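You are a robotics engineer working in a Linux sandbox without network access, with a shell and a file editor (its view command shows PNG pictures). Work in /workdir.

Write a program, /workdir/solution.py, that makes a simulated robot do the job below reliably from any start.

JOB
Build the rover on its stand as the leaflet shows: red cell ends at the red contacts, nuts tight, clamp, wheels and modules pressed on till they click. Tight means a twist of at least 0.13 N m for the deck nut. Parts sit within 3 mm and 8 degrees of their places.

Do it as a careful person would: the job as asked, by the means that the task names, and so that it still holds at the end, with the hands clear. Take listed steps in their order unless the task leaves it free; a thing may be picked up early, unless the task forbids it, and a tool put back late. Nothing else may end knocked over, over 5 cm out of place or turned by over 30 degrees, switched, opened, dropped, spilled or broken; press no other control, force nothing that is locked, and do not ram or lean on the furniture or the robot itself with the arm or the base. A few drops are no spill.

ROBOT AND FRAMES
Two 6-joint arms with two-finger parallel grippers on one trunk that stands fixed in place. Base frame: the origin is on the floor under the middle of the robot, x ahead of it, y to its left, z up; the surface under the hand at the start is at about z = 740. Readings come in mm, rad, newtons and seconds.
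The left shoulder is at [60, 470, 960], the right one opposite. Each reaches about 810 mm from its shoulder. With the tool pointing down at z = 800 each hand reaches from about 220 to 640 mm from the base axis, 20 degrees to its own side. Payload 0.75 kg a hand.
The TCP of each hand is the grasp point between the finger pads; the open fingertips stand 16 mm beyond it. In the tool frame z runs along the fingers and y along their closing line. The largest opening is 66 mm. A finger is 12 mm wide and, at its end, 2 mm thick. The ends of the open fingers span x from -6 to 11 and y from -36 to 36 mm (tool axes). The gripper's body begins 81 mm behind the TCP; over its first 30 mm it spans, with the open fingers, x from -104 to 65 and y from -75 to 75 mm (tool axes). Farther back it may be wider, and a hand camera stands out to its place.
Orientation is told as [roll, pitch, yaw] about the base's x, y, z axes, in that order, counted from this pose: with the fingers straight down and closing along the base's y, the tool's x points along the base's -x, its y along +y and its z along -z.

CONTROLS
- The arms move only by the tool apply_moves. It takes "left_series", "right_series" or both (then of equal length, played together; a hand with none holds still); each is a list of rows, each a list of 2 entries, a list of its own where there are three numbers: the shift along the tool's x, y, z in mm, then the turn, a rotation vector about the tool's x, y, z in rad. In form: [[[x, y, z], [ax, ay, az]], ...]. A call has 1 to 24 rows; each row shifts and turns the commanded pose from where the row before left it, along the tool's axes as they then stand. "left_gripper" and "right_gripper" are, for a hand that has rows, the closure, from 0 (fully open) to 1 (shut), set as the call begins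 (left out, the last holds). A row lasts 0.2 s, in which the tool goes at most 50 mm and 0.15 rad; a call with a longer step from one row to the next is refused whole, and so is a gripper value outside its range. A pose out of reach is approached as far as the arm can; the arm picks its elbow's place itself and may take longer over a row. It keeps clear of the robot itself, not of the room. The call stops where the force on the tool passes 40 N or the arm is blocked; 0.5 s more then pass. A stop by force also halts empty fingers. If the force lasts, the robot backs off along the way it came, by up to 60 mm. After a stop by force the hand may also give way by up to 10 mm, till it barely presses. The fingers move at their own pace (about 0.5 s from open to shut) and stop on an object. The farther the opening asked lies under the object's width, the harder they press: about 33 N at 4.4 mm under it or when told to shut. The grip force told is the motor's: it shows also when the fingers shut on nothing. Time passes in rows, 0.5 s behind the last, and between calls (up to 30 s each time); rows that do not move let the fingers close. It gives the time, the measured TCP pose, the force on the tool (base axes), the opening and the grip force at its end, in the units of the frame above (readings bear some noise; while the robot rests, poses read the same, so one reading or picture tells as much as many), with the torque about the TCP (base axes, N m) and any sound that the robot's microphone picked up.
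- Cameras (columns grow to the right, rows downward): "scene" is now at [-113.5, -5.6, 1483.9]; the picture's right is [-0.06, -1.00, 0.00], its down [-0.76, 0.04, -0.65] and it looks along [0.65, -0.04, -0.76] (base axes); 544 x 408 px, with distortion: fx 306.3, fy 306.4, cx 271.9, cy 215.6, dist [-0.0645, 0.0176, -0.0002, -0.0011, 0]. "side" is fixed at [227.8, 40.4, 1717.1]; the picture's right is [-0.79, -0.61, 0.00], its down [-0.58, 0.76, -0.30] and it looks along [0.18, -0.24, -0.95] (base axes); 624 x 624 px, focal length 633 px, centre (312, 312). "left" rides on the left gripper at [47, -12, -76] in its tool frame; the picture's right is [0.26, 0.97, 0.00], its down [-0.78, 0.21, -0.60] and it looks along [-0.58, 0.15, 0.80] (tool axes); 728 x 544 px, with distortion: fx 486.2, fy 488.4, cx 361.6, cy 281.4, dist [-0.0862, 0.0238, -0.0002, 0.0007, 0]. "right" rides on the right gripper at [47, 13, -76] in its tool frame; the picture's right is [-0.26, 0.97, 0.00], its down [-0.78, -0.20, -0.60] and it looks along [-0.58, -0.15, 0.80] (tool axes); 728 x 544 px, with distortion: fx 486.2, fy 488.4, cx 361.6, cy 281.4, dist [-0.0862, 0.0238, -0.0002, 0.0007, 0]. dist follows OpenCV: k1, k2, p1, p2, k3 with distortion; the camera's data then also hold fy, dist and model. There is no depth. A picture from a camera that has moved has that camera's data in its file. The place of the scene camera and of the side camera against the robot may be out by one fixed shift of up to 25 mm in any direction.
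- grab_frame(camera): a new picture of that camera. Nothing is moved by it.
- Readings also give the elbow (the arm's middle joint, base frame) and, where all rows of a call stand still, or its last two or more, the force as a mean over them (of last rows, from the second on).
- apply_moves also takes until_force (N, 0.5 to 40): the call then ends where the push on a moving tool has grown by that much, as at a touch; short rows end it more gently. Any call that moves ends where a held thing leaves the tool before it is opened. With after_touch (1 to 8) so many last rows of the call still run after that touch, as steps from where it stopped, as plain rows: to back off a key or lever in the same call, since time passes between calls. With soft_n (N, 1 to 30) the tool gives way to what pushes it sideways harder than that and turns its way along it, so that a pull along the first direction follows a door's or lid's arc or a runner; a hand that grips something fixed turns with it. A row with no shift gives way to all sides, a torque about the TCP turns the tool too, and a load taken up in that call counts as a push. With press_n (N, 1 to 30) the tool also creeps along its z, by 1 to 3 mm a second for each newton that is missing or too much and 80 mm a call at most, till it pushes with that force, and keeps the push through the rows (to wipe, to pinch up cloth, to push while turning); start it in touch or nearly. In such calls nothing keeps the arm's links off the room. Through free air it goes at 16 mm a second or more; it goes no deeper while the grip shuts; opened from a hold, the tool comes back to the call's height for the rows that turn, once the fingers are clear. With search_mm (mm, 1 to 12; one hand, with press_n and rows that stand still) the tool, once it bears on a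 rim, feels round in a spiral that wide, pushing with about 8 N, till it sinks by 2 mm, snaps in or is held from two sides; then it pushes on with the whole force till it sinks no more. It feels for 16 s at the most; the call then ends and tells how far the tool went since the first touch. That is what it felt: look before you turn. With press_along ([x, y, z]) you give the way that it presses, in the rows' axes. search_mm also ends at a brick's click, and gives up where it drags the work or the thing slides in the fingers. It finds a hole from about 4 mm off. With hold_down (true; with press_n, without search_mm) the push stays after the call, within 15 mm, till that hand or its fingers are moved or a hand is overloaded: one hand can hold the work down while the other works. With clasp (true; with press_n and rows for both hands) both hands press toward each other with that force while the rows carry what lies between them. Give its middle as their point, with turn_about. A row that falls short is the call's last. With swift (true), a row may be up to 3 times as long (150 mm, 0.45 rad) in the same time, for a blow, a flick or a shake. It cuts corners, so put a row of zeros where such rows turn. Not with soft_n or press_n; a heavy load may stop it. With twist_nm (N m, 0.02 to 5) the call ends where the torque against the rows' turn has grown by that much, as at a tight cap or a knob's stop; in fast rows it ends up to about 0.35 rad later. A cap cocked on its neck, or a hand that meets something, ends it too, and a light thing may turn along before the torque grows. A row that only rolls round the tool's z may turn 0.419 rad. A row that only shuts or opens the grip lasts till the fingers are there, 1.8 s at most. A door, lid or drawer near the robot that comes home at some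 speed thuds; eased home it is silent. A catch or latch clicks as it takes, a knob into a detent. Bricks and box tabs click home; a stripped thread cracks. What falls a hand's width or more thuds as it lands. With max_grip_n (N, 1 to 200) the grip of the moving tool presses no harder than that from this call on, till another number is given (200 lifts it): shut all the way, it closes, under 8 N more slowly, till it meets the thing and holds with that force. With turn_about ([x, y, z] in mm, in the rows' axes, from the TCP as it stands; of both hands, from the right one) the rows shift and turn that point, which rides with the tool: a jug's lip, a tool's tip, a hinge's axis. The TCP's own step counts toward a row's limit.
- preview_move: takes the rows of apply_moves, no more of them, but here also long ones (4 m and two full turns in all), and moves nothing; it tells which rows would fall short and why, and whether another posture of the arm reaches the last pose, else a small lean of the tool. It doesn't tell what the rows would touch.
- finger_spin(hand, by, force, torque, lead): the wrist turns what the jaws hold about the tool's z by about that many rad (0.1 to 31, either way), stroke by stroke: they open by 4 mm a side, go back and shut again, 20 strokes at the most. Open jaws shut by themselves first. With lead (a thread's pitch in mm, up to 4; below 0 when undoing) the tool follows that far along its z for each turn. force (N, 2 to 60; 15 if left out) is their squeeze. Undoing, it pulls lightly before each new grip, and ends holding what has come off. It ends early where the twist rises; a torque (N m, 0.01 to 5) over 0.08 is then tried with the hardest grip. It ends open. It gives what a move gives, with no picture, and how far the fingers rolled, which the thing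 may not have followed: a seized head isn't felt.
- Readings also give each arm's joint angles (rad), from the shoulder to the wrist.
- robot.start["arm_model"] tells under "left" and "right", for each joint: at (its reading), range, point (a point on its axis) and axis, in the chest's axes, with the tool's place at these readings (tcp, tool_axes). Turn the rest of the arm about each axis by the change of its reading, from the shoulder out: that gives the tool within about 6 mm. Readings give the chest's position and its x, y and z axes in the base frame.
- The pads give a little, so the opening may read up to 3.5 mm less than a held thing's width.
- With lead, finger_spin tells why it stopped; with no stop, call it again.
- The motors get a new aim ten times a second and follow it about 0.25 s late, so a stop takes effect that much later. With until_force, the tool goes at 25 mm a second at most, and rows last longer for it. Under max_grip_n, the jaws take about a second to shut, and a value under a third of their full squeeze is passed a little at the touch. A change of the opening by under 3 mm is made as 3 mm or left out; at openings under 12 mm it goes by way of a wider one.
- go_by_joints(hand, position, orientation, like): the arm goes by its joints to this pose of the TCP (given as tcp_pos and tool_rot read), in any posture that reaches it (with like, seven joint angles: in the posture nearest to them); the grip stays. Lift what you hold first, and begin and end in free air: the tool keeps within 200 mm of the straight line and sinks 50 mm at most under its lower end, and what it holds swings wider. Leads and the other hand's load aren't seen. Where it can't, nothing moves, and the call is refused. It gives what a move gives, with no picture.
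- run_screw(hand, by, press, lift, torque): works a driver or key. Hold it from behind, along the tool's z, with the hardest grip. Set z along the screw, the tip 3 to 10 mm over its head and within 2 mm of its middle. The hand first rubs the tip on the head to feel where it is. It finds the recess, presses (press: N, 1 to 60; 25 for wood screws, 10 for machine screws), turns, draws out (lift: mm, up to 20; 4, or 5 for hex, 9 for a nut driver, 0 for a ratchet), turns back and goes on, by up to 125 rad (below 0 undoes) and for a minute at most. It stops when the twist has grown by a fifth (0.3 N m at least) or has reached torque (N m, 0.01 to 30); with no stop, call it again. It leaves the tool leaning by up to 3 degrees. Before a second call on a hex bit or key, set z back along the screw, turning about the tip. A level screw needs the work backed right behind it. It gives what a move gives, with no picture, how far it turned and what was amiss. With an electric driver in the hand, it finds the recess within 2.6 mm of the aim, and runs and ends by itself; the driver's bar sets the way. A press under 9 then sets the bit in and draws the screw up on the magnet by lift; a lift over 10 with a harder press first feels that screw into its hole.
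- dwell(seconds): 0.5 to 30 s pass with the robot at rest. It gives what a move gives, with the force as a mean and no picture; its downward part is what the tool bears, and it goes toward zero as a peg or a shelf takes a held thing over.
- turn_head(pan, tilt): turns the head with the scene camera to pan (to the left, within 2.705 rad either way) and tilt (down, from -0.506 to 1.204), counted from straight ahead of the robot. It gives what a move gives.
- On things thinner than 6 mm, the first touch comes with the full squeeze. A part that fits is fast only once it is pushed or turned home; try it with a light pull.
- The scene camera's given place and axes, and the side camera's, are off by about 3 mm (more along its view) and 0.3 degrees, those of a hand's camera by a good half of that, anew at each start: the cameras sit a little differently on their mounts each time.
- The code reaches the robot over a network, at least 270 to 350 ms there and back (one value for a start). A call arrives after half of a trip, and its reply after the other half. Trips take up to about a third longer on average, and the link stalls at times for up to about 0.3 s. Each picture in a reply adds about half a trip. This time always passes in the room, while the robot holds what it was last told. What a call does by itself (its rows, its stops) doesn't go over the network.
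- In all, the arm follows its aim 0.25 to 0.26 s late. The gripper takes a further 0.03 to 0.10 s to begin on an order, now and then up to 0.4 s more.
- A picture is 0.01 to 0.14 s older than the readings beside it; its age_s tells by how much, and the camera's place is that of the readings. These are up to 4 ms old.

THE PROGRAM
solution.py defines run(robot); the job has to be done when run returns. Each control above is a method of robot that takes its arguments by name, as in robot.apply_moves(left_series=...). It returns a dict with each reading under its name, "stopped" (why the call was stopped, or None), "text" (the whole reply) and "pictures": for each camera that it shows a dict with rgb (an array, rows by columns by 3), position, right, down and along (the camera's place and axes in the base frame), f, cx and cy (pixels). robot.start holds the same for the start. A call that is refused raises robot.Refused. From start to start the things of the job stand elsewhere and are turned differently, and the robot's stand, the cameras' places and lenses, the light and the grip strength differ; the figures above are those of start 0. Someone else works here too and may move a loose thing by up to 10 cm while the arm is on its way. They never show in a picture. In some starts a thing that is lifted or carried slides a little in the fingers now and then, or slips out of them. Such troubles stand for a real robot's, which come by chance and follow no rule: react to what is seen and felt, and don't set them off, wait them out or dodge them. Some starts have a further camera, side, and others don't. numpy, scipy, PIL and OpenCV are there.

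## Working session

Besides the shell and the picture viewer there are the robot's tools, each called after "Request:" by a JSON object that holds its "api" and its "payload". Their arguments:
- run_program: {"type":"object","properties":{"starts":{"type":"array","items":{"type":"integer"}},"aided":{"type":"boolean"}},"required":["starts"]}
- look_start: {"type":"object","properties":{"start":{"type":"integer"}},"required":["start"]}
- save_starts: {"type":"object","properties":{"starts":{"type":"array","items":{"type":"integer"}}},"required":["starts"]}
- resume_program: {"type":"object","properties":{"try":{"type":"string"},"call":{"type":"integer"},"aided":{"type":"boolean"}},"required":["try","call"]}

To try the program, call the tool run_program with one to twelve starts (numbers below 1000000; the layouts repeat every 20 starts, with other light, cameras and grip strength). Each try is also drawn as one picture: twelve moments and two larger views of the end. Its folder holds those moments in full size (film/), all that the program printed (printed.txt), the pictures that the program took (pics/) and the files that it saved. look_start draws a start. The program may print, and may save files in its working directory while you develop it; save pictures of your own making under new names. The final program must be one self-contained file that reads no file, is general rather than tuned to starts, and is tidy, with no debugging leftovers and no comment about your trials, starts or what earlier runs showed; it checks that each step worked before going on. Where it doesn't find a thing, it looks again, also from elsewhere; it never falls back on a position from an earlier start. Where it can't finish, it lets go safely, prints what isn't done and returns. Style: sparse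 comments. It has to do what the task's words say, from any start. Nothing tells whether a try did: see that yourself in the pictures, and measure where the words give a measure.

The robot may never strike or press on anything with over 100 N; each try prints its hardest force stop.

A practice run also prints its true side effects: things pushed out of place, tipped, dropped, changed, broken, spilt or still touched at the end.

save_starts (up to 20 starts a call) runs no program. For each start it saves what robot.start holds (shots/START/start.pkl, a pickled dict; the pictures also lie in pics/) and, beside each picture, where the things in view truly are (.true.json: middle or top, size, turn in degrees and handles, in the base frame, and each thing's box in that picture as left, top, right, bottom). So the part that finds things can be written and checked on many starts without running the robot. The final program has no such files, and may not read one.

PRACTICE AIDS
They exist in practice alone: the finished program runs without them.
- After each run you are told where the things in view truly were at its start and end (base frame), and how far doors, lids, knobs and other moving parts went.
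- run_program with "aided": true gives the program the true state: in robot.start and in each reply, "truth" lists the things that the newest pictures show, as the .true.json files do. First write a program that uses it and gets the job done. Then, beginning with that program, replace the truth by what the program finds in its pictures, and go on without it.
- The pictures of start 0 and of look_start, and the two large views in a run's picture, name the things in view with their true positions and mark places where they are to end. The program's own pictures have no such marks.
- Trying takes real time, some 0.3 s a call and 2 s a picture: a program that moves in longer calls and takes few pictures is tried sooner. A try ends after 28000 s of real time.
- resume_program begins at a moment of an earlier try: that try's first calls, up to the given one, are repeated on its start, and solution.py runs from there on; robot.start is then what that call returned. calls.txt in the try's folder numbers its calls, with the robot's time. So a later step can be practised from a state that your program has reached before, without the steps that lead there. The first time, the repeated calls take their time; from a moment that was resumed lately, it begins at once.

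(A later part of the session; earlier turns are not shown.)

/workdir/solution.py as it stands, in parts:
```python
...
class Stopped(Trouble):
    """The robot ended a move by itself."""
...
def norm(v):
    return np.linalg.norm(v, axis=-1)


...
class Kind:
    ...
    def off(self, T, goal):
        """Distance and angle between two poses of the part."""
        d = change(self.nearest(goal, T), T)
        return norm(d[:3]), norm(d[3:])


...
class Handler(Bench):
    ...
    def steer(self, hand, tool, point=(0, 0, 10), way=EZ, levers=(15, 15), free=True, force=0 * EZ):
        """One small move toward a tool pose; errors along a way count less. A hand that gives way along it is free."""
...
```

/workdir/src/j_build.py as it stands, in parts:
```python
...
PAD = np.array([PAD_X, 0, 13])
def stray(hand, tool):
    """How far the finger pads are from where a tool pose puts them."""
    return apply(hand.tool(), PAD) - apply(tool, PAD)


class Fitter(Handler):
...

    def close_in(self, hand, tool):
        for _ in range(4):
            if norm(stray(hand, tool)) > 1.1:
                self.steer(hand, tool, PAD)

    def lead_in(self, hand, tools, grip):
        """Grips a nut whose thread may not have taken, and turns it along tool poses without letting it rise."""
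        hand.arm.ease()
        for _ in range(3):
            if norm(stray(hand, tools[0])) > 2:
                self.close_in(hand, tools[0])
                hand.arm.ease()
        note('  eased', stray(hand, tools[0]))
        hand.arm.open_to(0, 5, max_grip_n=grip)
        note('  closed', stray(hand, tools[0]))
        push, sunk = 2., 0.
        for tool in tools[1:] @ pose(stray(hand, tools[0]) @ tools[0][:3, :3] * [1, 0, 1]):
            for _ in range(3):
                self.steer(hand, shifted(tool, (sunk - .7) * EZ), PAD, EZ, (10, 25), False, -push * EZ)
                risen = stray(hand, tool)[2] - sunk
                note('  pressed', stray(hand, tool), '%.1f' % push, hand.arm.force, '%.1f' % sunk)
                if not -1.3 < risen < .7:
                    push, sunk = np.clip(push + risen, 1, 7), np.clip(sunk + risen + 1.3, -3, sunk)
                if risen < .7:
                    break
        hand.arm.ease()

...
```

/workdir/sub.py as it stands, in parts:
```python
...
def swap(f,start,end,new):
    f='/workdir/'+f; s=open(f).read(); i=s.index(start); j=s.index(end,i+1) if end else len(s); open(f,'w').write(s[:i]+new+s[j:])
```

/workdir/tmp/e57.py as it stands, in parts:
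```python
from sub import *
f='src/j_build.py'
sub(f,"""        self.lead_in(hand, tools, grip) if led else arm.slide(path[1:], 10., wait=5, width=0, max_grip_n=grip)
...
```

```bash
cd /workdir && cat > tmp/e58.py <<'EOF'
from sub import *
f='src/j_build.py'
swap(f,'    def close_in(self','    def lead_in(self','''    def close_in(self, hand, tool):
        """Steers the open fingers round a nut. High up, they may bear on its top."""
        for _ in range(4):
            if norm(off := stray(hand, tool)) > 1.1:
                self.steer(hand, tool, PAD, free=off[2] < 6)
        if stray(hand, tool)[2] > 6.5:
            raise Stopped('the fingers are not round the nut')

''')
EOF
PYTHONPATH=. python3 tmp/e58.py && cp -r src src_044 && cat final.py && python3 final.py && python3 tmp/lint.py; wc solution.py; grep -n "note(\|DEV\|open(\|truth\|pickle" solution.py; diff final_v1.py solution.py
```

```text
"""Writes the clean solution.py: the sources without their development lines."""
import ast, re, sys
from build import source
lines = [l for l in source().splitlines() if not l.strip().startswith('note(') and not l.endswith('# DEV')]
text = '\n'.join(lines).rstrip() + '\n'
tree = ast.parse(text)
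assert 'note' not in re.findall(r'\bnote\b(?=\()', text) and 'traceback' not in text
open(sys.argv[1] if len(sys.argv) > 1 else '/workdir/solution.py', 'w').write(text)
print(len(lines), 'lines; longest', max(map(len, lines)))
2561 lines; longest 123
undefined []
long lines 0 0
33 # ---------------------------------------------------------------- geometry
139 # ---------------------------------------------------------------- shapes
292 # ---------------------------------------------------------------- pictures
535 # ---------------------------------------------------------------- arms
782 # ---------------------------------------------------------------- the kit
957 # ---------------------------------------------------------------- what is known of the bench
1282 # ---------------------------------------------------------------- planning
1561 # ---------------------------------------------------------------- looking and moving about
1776 # ---------------------------------------------------------------- handling parts
2067 # ---------------------------------------------------------------- fitting parts
2355 # ---------------------------------------------------------------- the job
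  2561  16543 127566 solution.py
2068a2069,2076
> PAD = np.array([PAD_X, 0, 13])
> 
> 
> def stray(hand, tool):
>     """How far the finger pads are from where a tool pose puts them."""
>     return apply(hand.tool(), PAD) - apply(tool, PAD)
> 
> 
2261,2269c2269,2270
<     def stroke(self, hand, tools, grip, pressed=0):
<         """Turns a nut along the tool poses and goes back; tells the twist that the wrist has felt.
< 
<         Over the first few poses the nut may be pressed down, so that its thread takes.
<         """
<         arm, pad = hand.arm, (PAD_X, 0, 13)
< 
<         def stray(tool):
<             return norm(apply(hand.tool(), pad) - apply(tool, pad))
---
>     def close_in(self, hand, tool):
>         """Steers the open fingers round a nut. High up, they may bear on its top."""
2271,2272c2272,2299
<             if stray(tools[0]) > 1.1:
<                 self.steer(hand, tools[0], pad)
---
>             if norm(off := stray(hand, tool)) > 1.1:
>                 self.steer(hand, tool, PAD, free=off[2] < 6)
>         if stray(hand, tool)[2] > 6.5:
>             raise Stopped('the fingers are not round the nut')
> 
>     def lead_in(self, hand, tools, grip):
>         """Grips a nut whose thread may not have taken, and turns it along tool poses without letting it rise."""
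>         hand.arm.ease()
>         for _ in range(3):
>             if norm(stray(hand, tools[0])) > 2:
>                 self.close_in(hand, tools[0])
>                 hand.arm.ease()
>         hand.arm.open_to(0, 5, max_grip_n=grip)
>         push, sunk = 2., 0.
>         for tool in tools[1:] @ pose(stray(hand, tools[0]) @ tools[0][:3, :3] * [1, 0, 1]):
>             for _ in range(3):
>                 self.steer(hand, shifted(tool, (sunk - .7) * EZ), PAD, EZ, (10, 25), False, -push * EZ)
>                 risen = stray(hand, tool)[2] - sunk
>                 if not -1.3 < risen < .7:
>                     push, sunk = np.clip(push + risen, 1, 7), np.clip(sunk + risen + 1.3, -3, sunk)
>                 if risen < .7:
>                     break
>         hand.arm.ease()
> 
>     def stroke(self, hand, tools, grip, led=False):
>         """Turns a nut along tool poses and goes back; tells the twist that the wrist has felt."""
>         arm = hand.arm
>         self.close_in(hand, tools[0])
2274,2283c2301,2306
<         if pressed:
<             arm.open_to(0, 5, max_grip_n=grip)
<         for tool in tools[1:1 + pressed]:
<             self.steer(hand, shifted(tool, -.7 * EZ), pad, EZ, (10, 25), False, -2 * EZ)
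<         arm.slide(path[1 + pressed:], 10., wait=5 * (not pressed), width=0, max_grip_n=grip)
<         for _ in range(3 * bool(pressed)):
<             if stray(tools[-1]) > 2.2:
<                 self.steer(hand, tools[-1], pad, free=False)
<         twist, held = arm.torque[5] / tools[0][2, 2], stray(tools[-1]) < 6 and 18.5 < arm.width < 24
<         if not held:
---
>         if led:
>             self.lead_in(hand, tools, grip)
>         else:
>             arm.slide(path[1:], 10., wait=5, width=0, max_grip_n=grip)
>         twist, off = arm.torque[5] / tools[0][2, 2], stray(hand, tools[-1])
>         if norm(off) > 6 + 2 * led or not 18.5 < arm.width < 24:
2301,2302c2324,2325
<             path = [shifted(T, EZ * max(h - 1, 0)) for T, h in zip(placed, heights)]
<             seat.idle.append(self.stroke(hand, path, 8, 7 * (len(seat.idle) < 3)))
---
>             path = np.array([shifted(T, EZ * max(h - 1, 0)) for T, h in zip(placed, heights)])
>             seat.idle.append(self.stroke(hand, path, 8, seat.proud > THREAD - .5))
2340c2363
<         self.seats, self.stuck = seats(), False
---
>         self.seats, self.stuck, self.balked = seats(), False, None
2391c2414,2417
<         """The nearest part that can be brought to a seat, and the plan for it. Clears the way if there is none."""
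---
>         """The nearest part that can be brought to a seat, and the plan for it.
> 
>         If there is none, it clears the way or looks again; the next time, it draws the station nearer.
>         """
2409c2435,2442
<         self.lose(spares[0])
---
>         if self.balked is seat and self.may_draw_near():
>             nearer = self.hands[0].shoulder[0] + 50
>             self.draw_near(lambda: nearer - self.hands[0].shoulder[0])
>         else:
>             self.balked = seat
>             self.parts.remove(spares[0])
>             self.search_near(seat.kind, spares[0].T[:3, 3])
>         raise Moved(f'no grasp was found for the {seat.kind.name}')
2458,2464c2491,2506
<     def draw_near(self):
<         """Clears the strip before the station and pulls it nearer."""
<         for part in self.parts:
<             P = apply(part.T, part.kind.shape.hull)
<             if P[:, 0].min() < MAT_X[0] + 3 and np.abs(P[:, 1]).min() < MAT_Y + 15:
<                 return self.park(part)
<         self.haul(self.overreach())
---
>     def may_draw_near(self):
>         """The station is pulled by a bare stud; it has to stay on the table and off the robot."""
>         bare = not any(part.seat for part in self.parts if part.kind is SPACER)
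>         return bare and self.offset() < 70 and self.hands[0].shoulder[0] < -335
> 
>     def draw_near(self, lack):
>         """Clears the strip before the station, pulls it nearer by lack(), and looks for the loose parts anew."""
>         def pull():
>             for part in self.parts:
>                 P = apply(part.T, part.kind.shape.hull)
>                 if P[:, 0].min() < MAT_X[0] + 3 and np.abs(P[:, 1]).min() < MAT_Y + 15:
>                     return self.park(part)
>             self.haul(lack())
>         self.persist(pull, lambda: lack() < 10)
>         self.parts = [part for part in self.parts if part.seat]
>         self.survey()
2471,2477d2512
<     def prepare(self):
<         self.begin()
<         if self.overreach():
<             self.persist(self.draw_near, lambda: not self.overreach())
<             self.parts = []
<             self.survey()
< 
2480c2515,2517
<         self.prepare()
---
>         self.begin()
>         if self.overreach():
>             self.draw_near(self.overreach)
2487c2524
<         """Lays down what is still held, puts the station back and takes the hands away."""
---
>         """Lays down what is still held, puts the station back if its rests are empty, and takes the hands away."""
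2490c2527
<         if all(hand.anchor for hand in self.hands) and self.active:
---
>         if all(seat.done for seat in self.seats if seat.kind in (DECK, RANGE)):
```

```bash
cd /workdir && sed -n 1,530p solution.py
```

```text
"""Builds the rover kit on its stand.

The station and the parts are described by boxes and cylinders. Their edges are fitted to the hand
cameras' pictures, which gives the true pose of the hand and of every part in the station's frame.
Lengths are in mm, angles in rad.
"""
import itertools
import re
from collections import namedtuple
from contextlib import suppress
from functools import lru_cache

import cv2
import numpy as np
from scipy.linalg import block_diag
from scipy.spatial import ConvexHull
from scipy.spatial.transform import Rotation

cv2.setNumThreads(1)
PI = np.pi
EX, EY, EZ = np.eye(3)
DOWN, ORIGIN = np.diag([-1., 1., -1.]), np.eye(4)


class Trouble(Exception):
    """A step did not work out."""


class Stopped(Trouble):
    """The robot ended a move by itself."""


# ---------------------------------------------------------------- geometry

def rx(a):
    c, s = np.cos(a), np.sin(a)
    return np.array([[1, 0, 0], [0, c, -s], [0, s, c]])


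def ry(a):
    c, s = np.cos(a), np.sin(a)
    return np.array([[c, 0, s], [0, 1, 0], [-s, 0, c]])


def rz(a):
    c, s = np.cos(a), np.sin(a)
    return np.array([[c, -s, 0], [s, c, 0], [0, 0, 1]])


def pose(p=(0, 0, 0), R=None):
    T = np.eye(4)
    T[:3, 3] = p
    if R is not None:
        T[:3, :3] = R
    return T


def inv(T):
    return pose(-T[:3, :3].T @ T[:3, 3], T[:3, :3].T)


def apply(T, P):
    return np.asarray(P, float) @ T[:3, :3].T + T[:3, 3]


def shifted(T, d):
    return pose(T[:3, 3] + d, T[:3, :3])


def spun(T, a, pivot):
    """Poses turned about upright axes through pivots."""
    out = pose(R=rz(a)) @ T
    out[..., :3, 3] += pivot - pivot @ rz(a).T
    return out


def norm(v):
    return np.linalg.norm(v, axis=-1)


def unit(v):
    return v / np.maximum(norm(v), 1e-9)[..., None]


def rotation(v):
    return cv2.Rodrigues(np.asarray(v, float))[0]


def rotvec(R):
    return Rotation.from_matrix(R).as_rotvec()


def step(d):
    """Pose of a small motion [shift, rotation vector]."""
    return pose(d[:3], rotation(d[3:]))


def change(A, B):
    """The motion, in A's axes, that takes A to B."""
    D = inv(A) @ B
    return np.r_[D[:3, 3], rotvec(D[:3, :3])]


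def blend(A, B, f):
    return A @ step(change(A, B) * f)


def adjoint(T):
    """Carries a small motion from T's own axes to those that T is given in."""
    R = T[:3, :3]
    return np.block([[R, np.cross(T[:3, 3], R.T).T], [np.zeros((3, 3)), R]])


def spread(shift, turn):
    return np.diag(np.r_[np.ones(3) * shift, np.ones(3) * turn] ** 2)


def sliding(shift, lever):
    """Covariance of a level slide."""
    return spread([shift, shift, .01], [1e-5, 1e-5, shift / lever])


def heading(v):
    return np.arctan2(v[1], v[0])


def angle(a, b):
    return np.arccos(np.clip(unit(np.asarray(a, float)) @ unit(np.asarray(b, float)), -1, 1))


def swing(a, b):
    """The least rotation that takes direction a to direction b."""
    axis = np.cross(a, b)
    if norm(axis) < 1e-6:
        axis = np.cross(a, EX if abs(a[0]) < .9 else EY)
    return rotation(unit(axis) * angle(a, b))


# ---------------------------------------------------------------- shapes

BOX, ROD, LINE = range(3)
AXES = {'x': ry(PI / 2), 'y': rx(-PI / 2), 'z': np.eye(3)}


def box(x, y, z, colour, turn=0.):
    lo, hi = np.sort([x, y, z], axis=1).T
    return [(BOX, (lo + hi) / 2, rz(turn), (hi - lo) / 2, colour)]


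def rod(at, span, radius, colour, axis='z'):
    """A cylinder along an axis; `at` holds its two other coordinates."""
    centre = np.insert(np.array(at, float), 'xyz'.index(axis), np.mean(span))
    return [(ROD, centre, AXES[axis], np.array([radius, radius, abs(span[1] - span[0]) / 2]), colour)]


def plate(x, y, z, r, colour):
    inner_x, inner_y = (x[0] + r, x[1] - r), (y[0] + r, y[1] - r)
    corners = [rod(at, z, r, colour)[0] for at in itertools.product(inner_x, inner_y)]
    return box(inner_x, y, z, colour) + box(x, inner_y, z, colour) + corners


def turned(solids, R):
    return [(kind, R @ centre, R @ axes, half, colour) for kind, centre, axes, half, colour in solids]


def line(a, b, z, colour):
    a, b = np.array([*a, z], float), np.array([*b, z], float)
    return [(LINE, (a + b) / 2, rz(heading(b - a)), np.array([norm(b - a) / 2, 0, 0]), colour)]


def outline(x, y, colour, corner=6):
    return sum([line((u, y[0] + corner), (u, y[1] - corner), 0, colour) for u in x]
               + [line((x[0] + corner, v), (x[1] - corner, v), 0, colour) for v in y], [])


class Shape:
    """A union of solids, with points sampled along their bevelled edges. Blunt solids have no edges to go by."""
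    PITCH = 1.2

    def __init__(self, solids, blunt=(), bevel=0.):
        self.kind, self.centre, self.axes, self.half, self.colour = (np.array(c) for c in zip(*solids, *blunt))
        self.sharp = np.arange(len(self.kind)) < len(solids)
        rows = [np.c_[np.full(len(e), i), np.arange(len(e)), e]
                for i in range(len(solids)) for e in self._edges(self.kind[i], self.half[i])]
        rows = np.vstack(rows)
        self.owner, self.rank = rows[:, 0].astype(int), rows[:, 1].astype(int)
        axes, self.bevel = self.axes[self.owner], np.minimum(bevel, .3 * self.half.min(1))[self.owner]
        self.points = self.centre[self.owner] + np.einsum('nij,nj->ni', axes, rows[:, 2:5])
        self.along, self.face_a, self.face_b = (np.einsum('nij,nj->ni', axes, rows[:, k:k + 3]) for k in (5, 8, 11))
        P = np.vstack([self.corners(i) for i in range(len(self.kind))])
        self.hull = P[ConvexHull(P).vertices]

    def corners(self, i):
        rim = [(np.cos(t), np.sin(t)) for t in np.arange(24) * PI / 12]
        outline_ = rim if self.kind[i] == ROD else itertools.product((-1, 1), (-1, 1))
        return np.array([(x, y, z) for x, y in outline_ for z in (-1, 1)]) * self.half[i] @ self.axes[i].T + self.centre[i]

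    def _run(self, half):
        n = int((2 * half - .8) / self.PITCH)
        return (np.arange(n) - (n - 1) / 2) * self.PITCH

    def _edges(self, kind, h):
        def pack(*columns):
            return np.hstack(np.broadcast_arrays(*columns))
        eye = np.eye(3)
        if kind == LINE:
            yield pack(np.outer(self._run(h[0]), EX), EX, EZ, EZ)
        elif kind == BOX:
            for k, a, b in itertools.product(range(3), (-1, 1), (-1, 1)):
                u, v = a * eye[k - 1], b * eye[k - 2]
                if h[k] > 1.1:
                    yield pack(np.outer(self._run(h[k]), eye[k]) + (u + v) * h, eye[k], u, v)
        else:
            t = np.linspace(0, 2 * PI, max(12, int(2 * PI * h[0] / self.PITCH)), endpoint=False)
            out = np.c_[np.cos(t), np.sin(t), 0 * t]
            for end in (-1, 1) if h[2] > .1 else (1,):
                yield pack(out * h[0] + end * h[2] * EZ, np.cross(EZ, out), out, end * EZ)

    def edges(self, eye):
        """Points, tangents, owners and ranks of the edges that face an eye, and how their bevels shift them."""
        a, b = (((eye - self.points) * face).sum(1) for face in (self.face_a, self.face_b))
        share = np.where(np.minimum(a, b) > 0, .5, (a > b) == (a + b > 0))[:, None]
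        inset = -self.bevel[:, None] * (share * self.face_a + (1 - share) * self.face_b)
        found = [[column[np.maximum(a, b) > 0] for column in (self.points, self.along, self.owner, self.rank, inset)]]
        for i in np.flatnonzero(self.sharp & (self.kind == ROD) & (self.half[:, 2] > 1.1)):
            e, r = (eye - self.centre[i]) @ self.axes[i], self.half[i, 0]
            if norm(e[:2]) > 1.5 * r:
                run = self._run(self.half[i, 2])
                for side in (-1, 1):
                    t = heading(e) + side * np.arccos(r / norm(e[:2]))
                    P = (np.outer(run, EZ) + [r * np.cos(t), r * np.sin(t), 0]) @ self.axes[i].T + self.centre[i]
                    found.append((P, 0 * P + self.axes[i][:, 2], np.full(len(P), i), np.arange(len(P)), 0 * P))
        return [np.concatenate(c) for c in zip(*found)]


class Scene:
    """Placed shapes, for casting rays and measuring clearances."""

    def __init__(self, bodies):
        columns = []
        for n, (shape, T) in enumerate(bodies):
            k = shape.kind != LINE
            columns.append((shape.kind[k], apply(T, shape.centre[k]), T[:3, :3] @ shape.axes[k], shape.half[k],
                            shape.colour[k], np.full(k.sum(), n), np.flatnonzero(k)))
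        self.kind, self.centre, self.axes, self.half, self.colour, self.body, self.index = (
            np.concatenate(c) for c in zip(*columns))
        self.radius = norm(self.half)

    def cast(self, eye, rays):
        """Range, solid (-1: none) and surface normal of the first hit of unit rays."""
        to = self.centre - eye
        ray, solid = np.nonzero(rays @ to.T > np.where(norm(to) > self.radius, np.sqrt(
            np.maximum((to ** 2).sum(1) - self.radius ** 2, 0)), -1e9))
        o = np.einsum('nji,nj->ni', self.axes, -to)[solid]
        d = np.einsum('nji,nj->ni', self.axes[solid], rays[ray])
        d[np.abs(d) < 1e-9] = 1e-9
        h, round_ = self.half[solid], self.kind[solid] == ROD
        near, far = -o / d - h / np.abs(d), -o / d + h / np.abs(d)
        a, b = d[:, 0] ** 2 + d[:, 1] ** 2, o[:, 0] * d[:, 0] + o[:, 1] * d[:, 1]
        root = b * b - a * (o[:, 0] ** 2 + o[:, 1] ** 2 - h[:, 0] ** 2)
        root = np.sign(root) * np.sqrt(np.abs(root))
        near[round_, :2], far[round_, :2] = ((-b - root) / a)[round_, None], ((-b + root) / a)[round_, None]
        t = near.max(1)
        hits = np.flatnonzero((t < far.min(1)) & (t > 0))
        hits = hits[np.argsort(-t[hits])]
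        first = np.full(len(rays), -1)
        first[ray[hits]] = hits
        met = first >= 0
        k = first[met]
        face = near[k].argmax(1)
        n = -np.eye(3)[face] * np.sign(d[k])
        wall = round_[k] & (face < 2)
        n[wall] = unit((o[k] + d[k] * t[k, None]) * [1, 1, 0])[wall]
        reach, which, normal = np.full(len(rays), 1e4), np.full(len(rays), -1), np.tile(EZ, (len(rays), 1))
        reach[met], which[met], normal[met] = t[k], solid[k], np.einsum('nij,nj->ni', self.axes[solid[k]], n)
        return reach, which, normal

    def distance(self, P, limit=30.):
        """Distance of each point from the nearest solid (negative inside), up to a limit."""
        gap = (P ** 2).sum(1)[:, None] - 2 * P @ self.centre.T + (self.centre ** 2).sum(1)
        point, solid = np.nonzero(gap < (self.radius + limit) ** 2)
        q = np.einsum('nji,nj->ni', self.axes[solid], P[point] - self.centre[solid])
        round_ = self.kind[solid] == ROD
        q[round_, 0] = norm(q[round_, :2])
        q = np.abs(q) - self.half[solid]
        q[round_, 1] = -1e3
        out = np.full(len(P), float(limit))
        np.minimum.at(out, point, norm(np.maximum(q, 0)) + np.minimum(q.max(1), 0))
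        return out


# ---------------------------------------------------------------- pictures

TONES = np.array([[1 / 3, 1 / 3, 1 / 3], [1., -1, 0], [0, -1, 1.]])


def tones(rgb):
    """Log brightness and two log colour ratios."""
    return np.log(np.asarray(rgb, np.float32) + 14) @ TONES.T.astype(np.float32)


def sample(image, uv):
    flat = uv.reshape(-1, 2).astype(np.float32)
    rows = np.resize(flat, (len(flat) // 512 + 1, 512, 2))
    out = cv2.remap(image, rows, None, cv2.INTER_LINEAR, borderMode=cv2.BORDER_REPLICATE)
    return out.reshape(-1, *image.shape[2:])[:len(flat)].reshape(*uv.shape[:-1], *image.shape[2:]).astype(np.float32)


class View:
    """A picture; T is its camera's pose in the frame that things are looked for in."""

    def __init__(self, picture):
        self.rgb = cv2.GaussianBlur(np.ascontiguousarray(picture['rgb']), (0, 0), .7)
        self.focal = np.array([picture['f'], picture.get('fy', picture['f'])])
        self.middle = np.array([picture['cx'], picture['cy']])
        self.dist = np.array(picture.get('dist', np.zeros(5)), float)
        axes = np.array([picture['right'], picture['down'], picture['along']]).T
        self.T = pose(picture['position'], Rotation.from_matrix(axes).as_matrix())
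        self.free = np.zeros(self.rgb.shape[:2], np.uint8)
        self.free[3:-3, 3:-3] = 1

    def pixel(self, X):
        """Pixels of points given in the camera's axes."""
        z = np.maximum(X[..., 2], 1.)
        x, y = X[..., 0] / z, X[..., 1] / z
        k1, k2, p1, p2, k3 = self.dist
        r = np.minimum(x * x + y * y, 1.5)
        return np.stack([x * k + 2 * p1 * x * y + p2 * (r + 2 * x * x),
                         y * k + 2 * p2 * x * y + p1 * (r + 2 * y * y)], -1) * self.focal + self.middle

    def project(self, P):
        return self.pixel(apply(inv(self.T), P))

    def rays(self, uv):
        K = np.array([[self.focal[0], 0, self.middle[0]], [0, self.focal[1], self.middle[1]], [0, 0, 1]])
        xy = cv2.undistortPoints(np.asarray(uv, float).reshape(-1, 1, 2), K, self.dist)[:, 0]
        return unit(np.c_[xy, np.ones(len(xy))]) @ self.T[:3, :3].T

    def shows(self, uv):
        u, v = np.moveaxis(np.clip(uv, 0, np.array(self.free.shape[::-1]) - 1).round().astype(int), -1, 0)
        return self.free[v, u] > 0


def shaded(scene, which, normal):
    return scene.colour[which] * (.5 + .5 * np.clip(normal[:, 2:], -.2, 1))


class Edges:
    """The visible edge points of one placed shape, each with the like edges that lie near it in a picture."""
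    KEPT, FINEST = 4, .28

    def __init__(self, view, shape, T, others, reach, most=900, pitch=4.):
        eye = view.T[:3, 3]
        P, along, owner, rank, inset = shape.edges(apply(inv(T), eye))
        to_camera = inv(view.T) @ T
        X = apply(to_camera, P)
        stride = np.maximum(1, np.round(pitch * X[:, 2] / view.focal[0] / shape.PITCH))
        keep = np.flatnonzero((X[:, 2] > 20) & (rank % stride == 0) & view.shows(view.pixel(X)))
        keep = keep[np.linspace(0, len(keep) - 1, min(len(keep), int(2.5 * most))).astype(int)]
        P, along, owner, inset = P[keep], along[keep], owner[keep], inset[keep]
        sight = apply(T, P) - eye
        far = norm(sight)
        side = np.cross(unit(sight), along @ T[:3, :3].T)
        good = norm(side) > .3
        side = unit(side) * (far / view.focal[0])[:, None]
        scene = Scene([(shape, T)] + list(others))
        thin = shape.kind[owner] == LINE
        on_own, colours = thin, []
        for s in (-.35, .35, -.9, .9):
            hit, which, normal = scene.cast(eye, unit(sight + s * side))
            own = (which >= 0) & (scene.body[which] == 0) & (scene.index[which] == owner)
            good &= own | (hit > far - (1.5 if abs(s) < .5 else 6))
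            on_own = on_own | own & (abs(s) < .5)
            colours.append(tones(shaded(scene, which, normal)))
        expect = np.where(thin[:, None], tones(shape.colour[owner]), colours[3]) - colours[2]
        good &= on_own & (norm(expect) > .1)
        keep = np.flatnonzero(good)
        keep = keep[np.linspace(0, len(keep) - 1, min(len(keep), most)).astype(int)]
        self.points, self.owner, thin, self.expect = (P + inset)[keep], owner[keep], thin[keep], expect[keep]
        X = apply(to_camera, self.points)
        self.uv = view.pixel(X)
        slope = np.stack([view.pixel(X + .01 * axis) - self.uv for axis in to_camera[:3, :3].T], -1) / .01
        tangent = unit(np.einsum('nij,nj->ni', slope, along[keep]))
        self.normal = np.c_[-tangent[:, 1], tangent[:, 0]]
        self.normal *= np.sign(np.einsum('ni,nij,nj->n', self.normal, slope, side[keep] @ T[:3, :3]))[:, None]
        coarse = np.maximum(1, self.FINEST * view.focal[0] / X[:, 2:])
        pull = np.einsum('ni,nij->nj', self.normal / coarse, slope)
        self.normal *= coarse
        self.J = np.c_[pull, np.cross(self.points, pull)]
        self._search(view, tangent, thin, reach)

    def _search(self, view, tangent, thin, reach):
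        s = np.arange(-reach - 4, reach + 5)
        across = self.uv[:, None] + s[:, None] * self.normal[:, None]
        rgb = sum(sample(view.rgb, across + k * tangent[:, None]) for k in (-1.5, 0, 1.5)) / 3
        tone = tones(rgb)

        def filtered(v):
            rise = v[:, 4:-2] - v[:, 2:-4] + .5 * (v[:, 5:-1] - v[:, 1:-5])
            return np.where(thin[:, None, None], 2 * v[:, 3:-3] - v[:, 6:] - v[:, :-6], rise)
        seen, plain = filtered(tone), filtered(rgb)
        size = norm(self.expect)[:, None]
        match = (seen * self.expect[:, None]).sum(2) / size
        mid = match[:, 1:-1]
        alike = np.maximum(mid, 0) / (norm(seen[:, 1:-1]) + 1e-6)
        merit = alike ** 2 * mid ** 2 / (mid ** 2 + (.04 + .15 * np.minimum(size, 1)) ** 2)
        merit *= (mid >= match[:, :-2]) & (mid > match[:, 2:]) & view.shows(across[:, 4:-4])
        best = np.argsort(-merit, 1)[:, :self.KEPT]
        self.merit = np.take_along_axis(merit, best, 1)
        rows = np.arange(len(best))[:, None]
        a, b, c = ((plain[rows, best + k] * plain[rows, best + 1]).sum(2) for k in range(3))
        self.offset = best - reach + np.clip((a - c) / np.minimum(2 * (a - 2 * b + c), -1e-6), -.9, .9)


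class Fit:
    """Pose of a shape that agrees best with the pictures, starting from T with covariance cov (its own axes).

    The edge points together count for no more than `worth` independent ones.
    """
    NOISE = 1.6

    def __init__(self, shape, T, cov, views, others=(), tries=1200, most=900, worth=1e4):
        self.T, start = T, T
        stiff = np.linalg.inv(cov)
        self.info, self.count, self.score, self.share = np.zeros((6, 6)), 0, 0., 0.
        for first in (True, False, False):
            sets = [Edges(v, shape, self.T, others, 5, most) for v in views]
            J = np.vstack([e.J for e in sets])
            if len(J) < 8:
                return
            reach = int(np.clip(2.5 * np.sqrt(np.percentile(((J @ cov) * J).sum(1), 70)), 5, 36))
            if first and reach > 5:
                sets = [Edges(v, shape, self.T, others, reach, most) for v in views]
            offset, merit = np.vstack([e.offset for e in sets]), np.vstack([e.merit for e in sets])
            before, excess = change(start, self.T), max(1, len(J) / worth)
            seeds = self._seeds(J, offset, merit, cov, reach, tries) if first else [np.zeros(6)]
            results = [self._settle(J, offset, merit, stiff * excess, before, d, first) for d in seeds]
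            self.score, d, weight = max(results, key=lambda r: r[0])
            self.T = self.T @ step(d)
            self.info = J.T @ (J * weight[:, None]) / self.NOISE ** 2 / max(excess, len(J) / 120)
            self.count, self.share = len(J), weight.mean()
            if not first and np.percentile(np.abs(J @ d), 90) < 1:
                break

    @staticmethod
    def _seeds(J, offset, merit, cov, reach, tries):
        few = np.linspace(0, len(J) - 1, min(len(J), 300)).astype(int)
        grid = np.arange(-reach - 1, reach + 2)
        table = (merit[few, :, None] * np.exp(-.5 * ((grid - offset[few, :, None]) / (1 + reach / 10)) ** 2)).max(1)
        table[:, [0, -1]] = 0
        z = np.random.default_rng(0).normal(size=(tries, 6)) * np.linspace(0, 1.3, tries)[:, None] ** .3
        d = z @ np.linalg.cholesky(cov).T
        moved = J[few] @ d.T
        score = np.take_along_axis(table, np.clip(moved.round().astype(int) + reach + 1, 0, len(grid) - 1), 1).sum(0)
        seeds = [np.zeros(6)]
        for _ in range(7):
            k = score.argmax()
            seeds.append(d[k])
            score[np.abs(moved - moved[:, k:k + 1]).mean(0) < 1 + reach / 12] = -1
        return seeds

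    def _settle(self, J, offset, merit, stiff, before, d, wide):
        for width in (3.5, 2.8, 2.2, 1.7, 1.3, 1., 1.) if wide else (1.5, 1.2, 1., .9, .9):
            miss = offset - (J @ d)[:, None]
            like = merit / (1 + (miss / width) ** 2 / 2) ** 2
            pick = like.argmax(1)[:, None]
            weight, aim = np.take_along_axis(like, pick, 1)[:, 0], np.take_along_axis(offset, pick, 1)[:, 0]
            w = weight / (self.NOISE * width) ** 2
            d = np.linalg.solve(J.T @ (J * w[:, None]) + stiff, J.T @ (w * aim) - stiff @ before)
        return weight.sum() - (d + before) @ stiff @ (d + before) * .5, d, weight


def misfit(seen, expected, hue=.06, darker=.36, brighter=.2):
    """How badly tones agree with the expected ones."""
    d = seen - expected
    off = (d[..., 1] ** 2 + d[..., 2] ** 2) / (hue + .2 * norm(expected[..., 1:])) ** 2
    return np.log1p((off + (d[..., 0] / np.where(d[..., 0] < 0, darker, brighter)) ** 2) / 2)


def unlikeness(seen, rgb, white):
    """Misfit of tones with a colour that may be paled by glare, or mirror the light if it is bright."""
    rgb = np.asarray(rgb, np.float32)
    plain, pale, mirror = (misfit(seen, tones(np.minimum(c, white)))
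                           for c in (rgb, rgb + 34, rgb * np.where(rgb[..., :1] > 150, 2.3, .7)))
    return np.minimum(np.minimum(plain, 2.5), .15 + np.minimum(pale, mirror))


def skin(shape, T, eye, n=16):
    """Points of a placed shape that an eye sees, their colours, and the area that each stands for."""
    R = swing(EZ, T[:3, 3] - eye)
    X = (apply(T, shape.hull) - eye) @ R
    flat = X[:, :2] / np.maximum(X[:, 2:], 1)
    low, size = flat.min(0), np.ptp(flat, axis=0)
    grid = (np.indices((n, n)).reshape(2, -1).T + .5) / n * size + low
    rays = unit(np.c_[grid, np.ones(n * n)]) @ R.T
    scene = Scene([(shape, T)])
    reach, which, normal = scene.cast(eye, rays)
    met = which >= 0
    return ((eye + rays * reach[:, None])[met], shaded(scene, which, normal)[met],
            size.prod() * (norm(T[:3, 3] - eye) / n) ** 2)


def bright_spot(view, centre, radius, reach):
    """How far a small, level, bright disc lies from where it is expected, and its least contrast all round."""
    grid = np.c_[np.indices((45, 45)).reshape(2, -1).T / 22 - 1, np.zeros(45 ** 2)] * reach
    ring = np.array([rz(a)[:, 0] for a in np.arange(16) * PI / 8])
    inner, outer = (tones(sample(view.rgb, view.project(centre + grid[:, None] + (radius + d) * ring)))[..., 0]
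                    for d in (-.45, .45))
    contrast = inner - outer
    best = (contrast.mean(1) - contrast.std(1)).argmax()
    return grid[best], contrast[best].min()


def rough_fit(shape, cov, view):
    """Where near the origin the grey, green and blue of a large shape agree best with a picture."""
    P, expected, _ = skin(shape, np.eye(4), view.T[:3, 3] * [1, 1, 0] + [0, 0, 2000], 130)
    rng, seen, expected = np.random.default_rng(0), tones(view.rgb), tones(expected)
    chance = norm(view.project(P) - view.middle) < 1.2 * norm(view.middle)
    chances = [(norm(expected - tones(colour)) < .05) * (chance + .01) for colour in (GREY, GREEN, BLUE)]
    keep = np.concatenate([rng.choice(len(P), count, p=p / p.sum()) for p, count in zip(chances, (300, 200, 150))])
    P, expected, stiff, middle = P[keep], expected[keep], np.linalg.inv(cov), np.zeros(6)
    for count in [3000] + [400] * 10:
        d = rng.multivariate_normal(middle, cov, count)
        uv = view.project(P @ Rotation.from_rotvec(d[:, 3:]).as_matrix().transpose(0, 2, 1) + d[:, None, :3])
        tone, shown = sample(seen, uv), view.shows(uv)
        white = ((tone - expected) * shown[..., None]).sum(1, keepdims=True) / (shown.sum(1)[:, None, None] + 1)
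        merit = .8 - misfit(tone - white, expected, .12, .5, .3)
        score = (merit * shown).sum(1) - ((d @ stiff) * d).sum(1)
        best = d[np.argsort(-score)[:20]]
```

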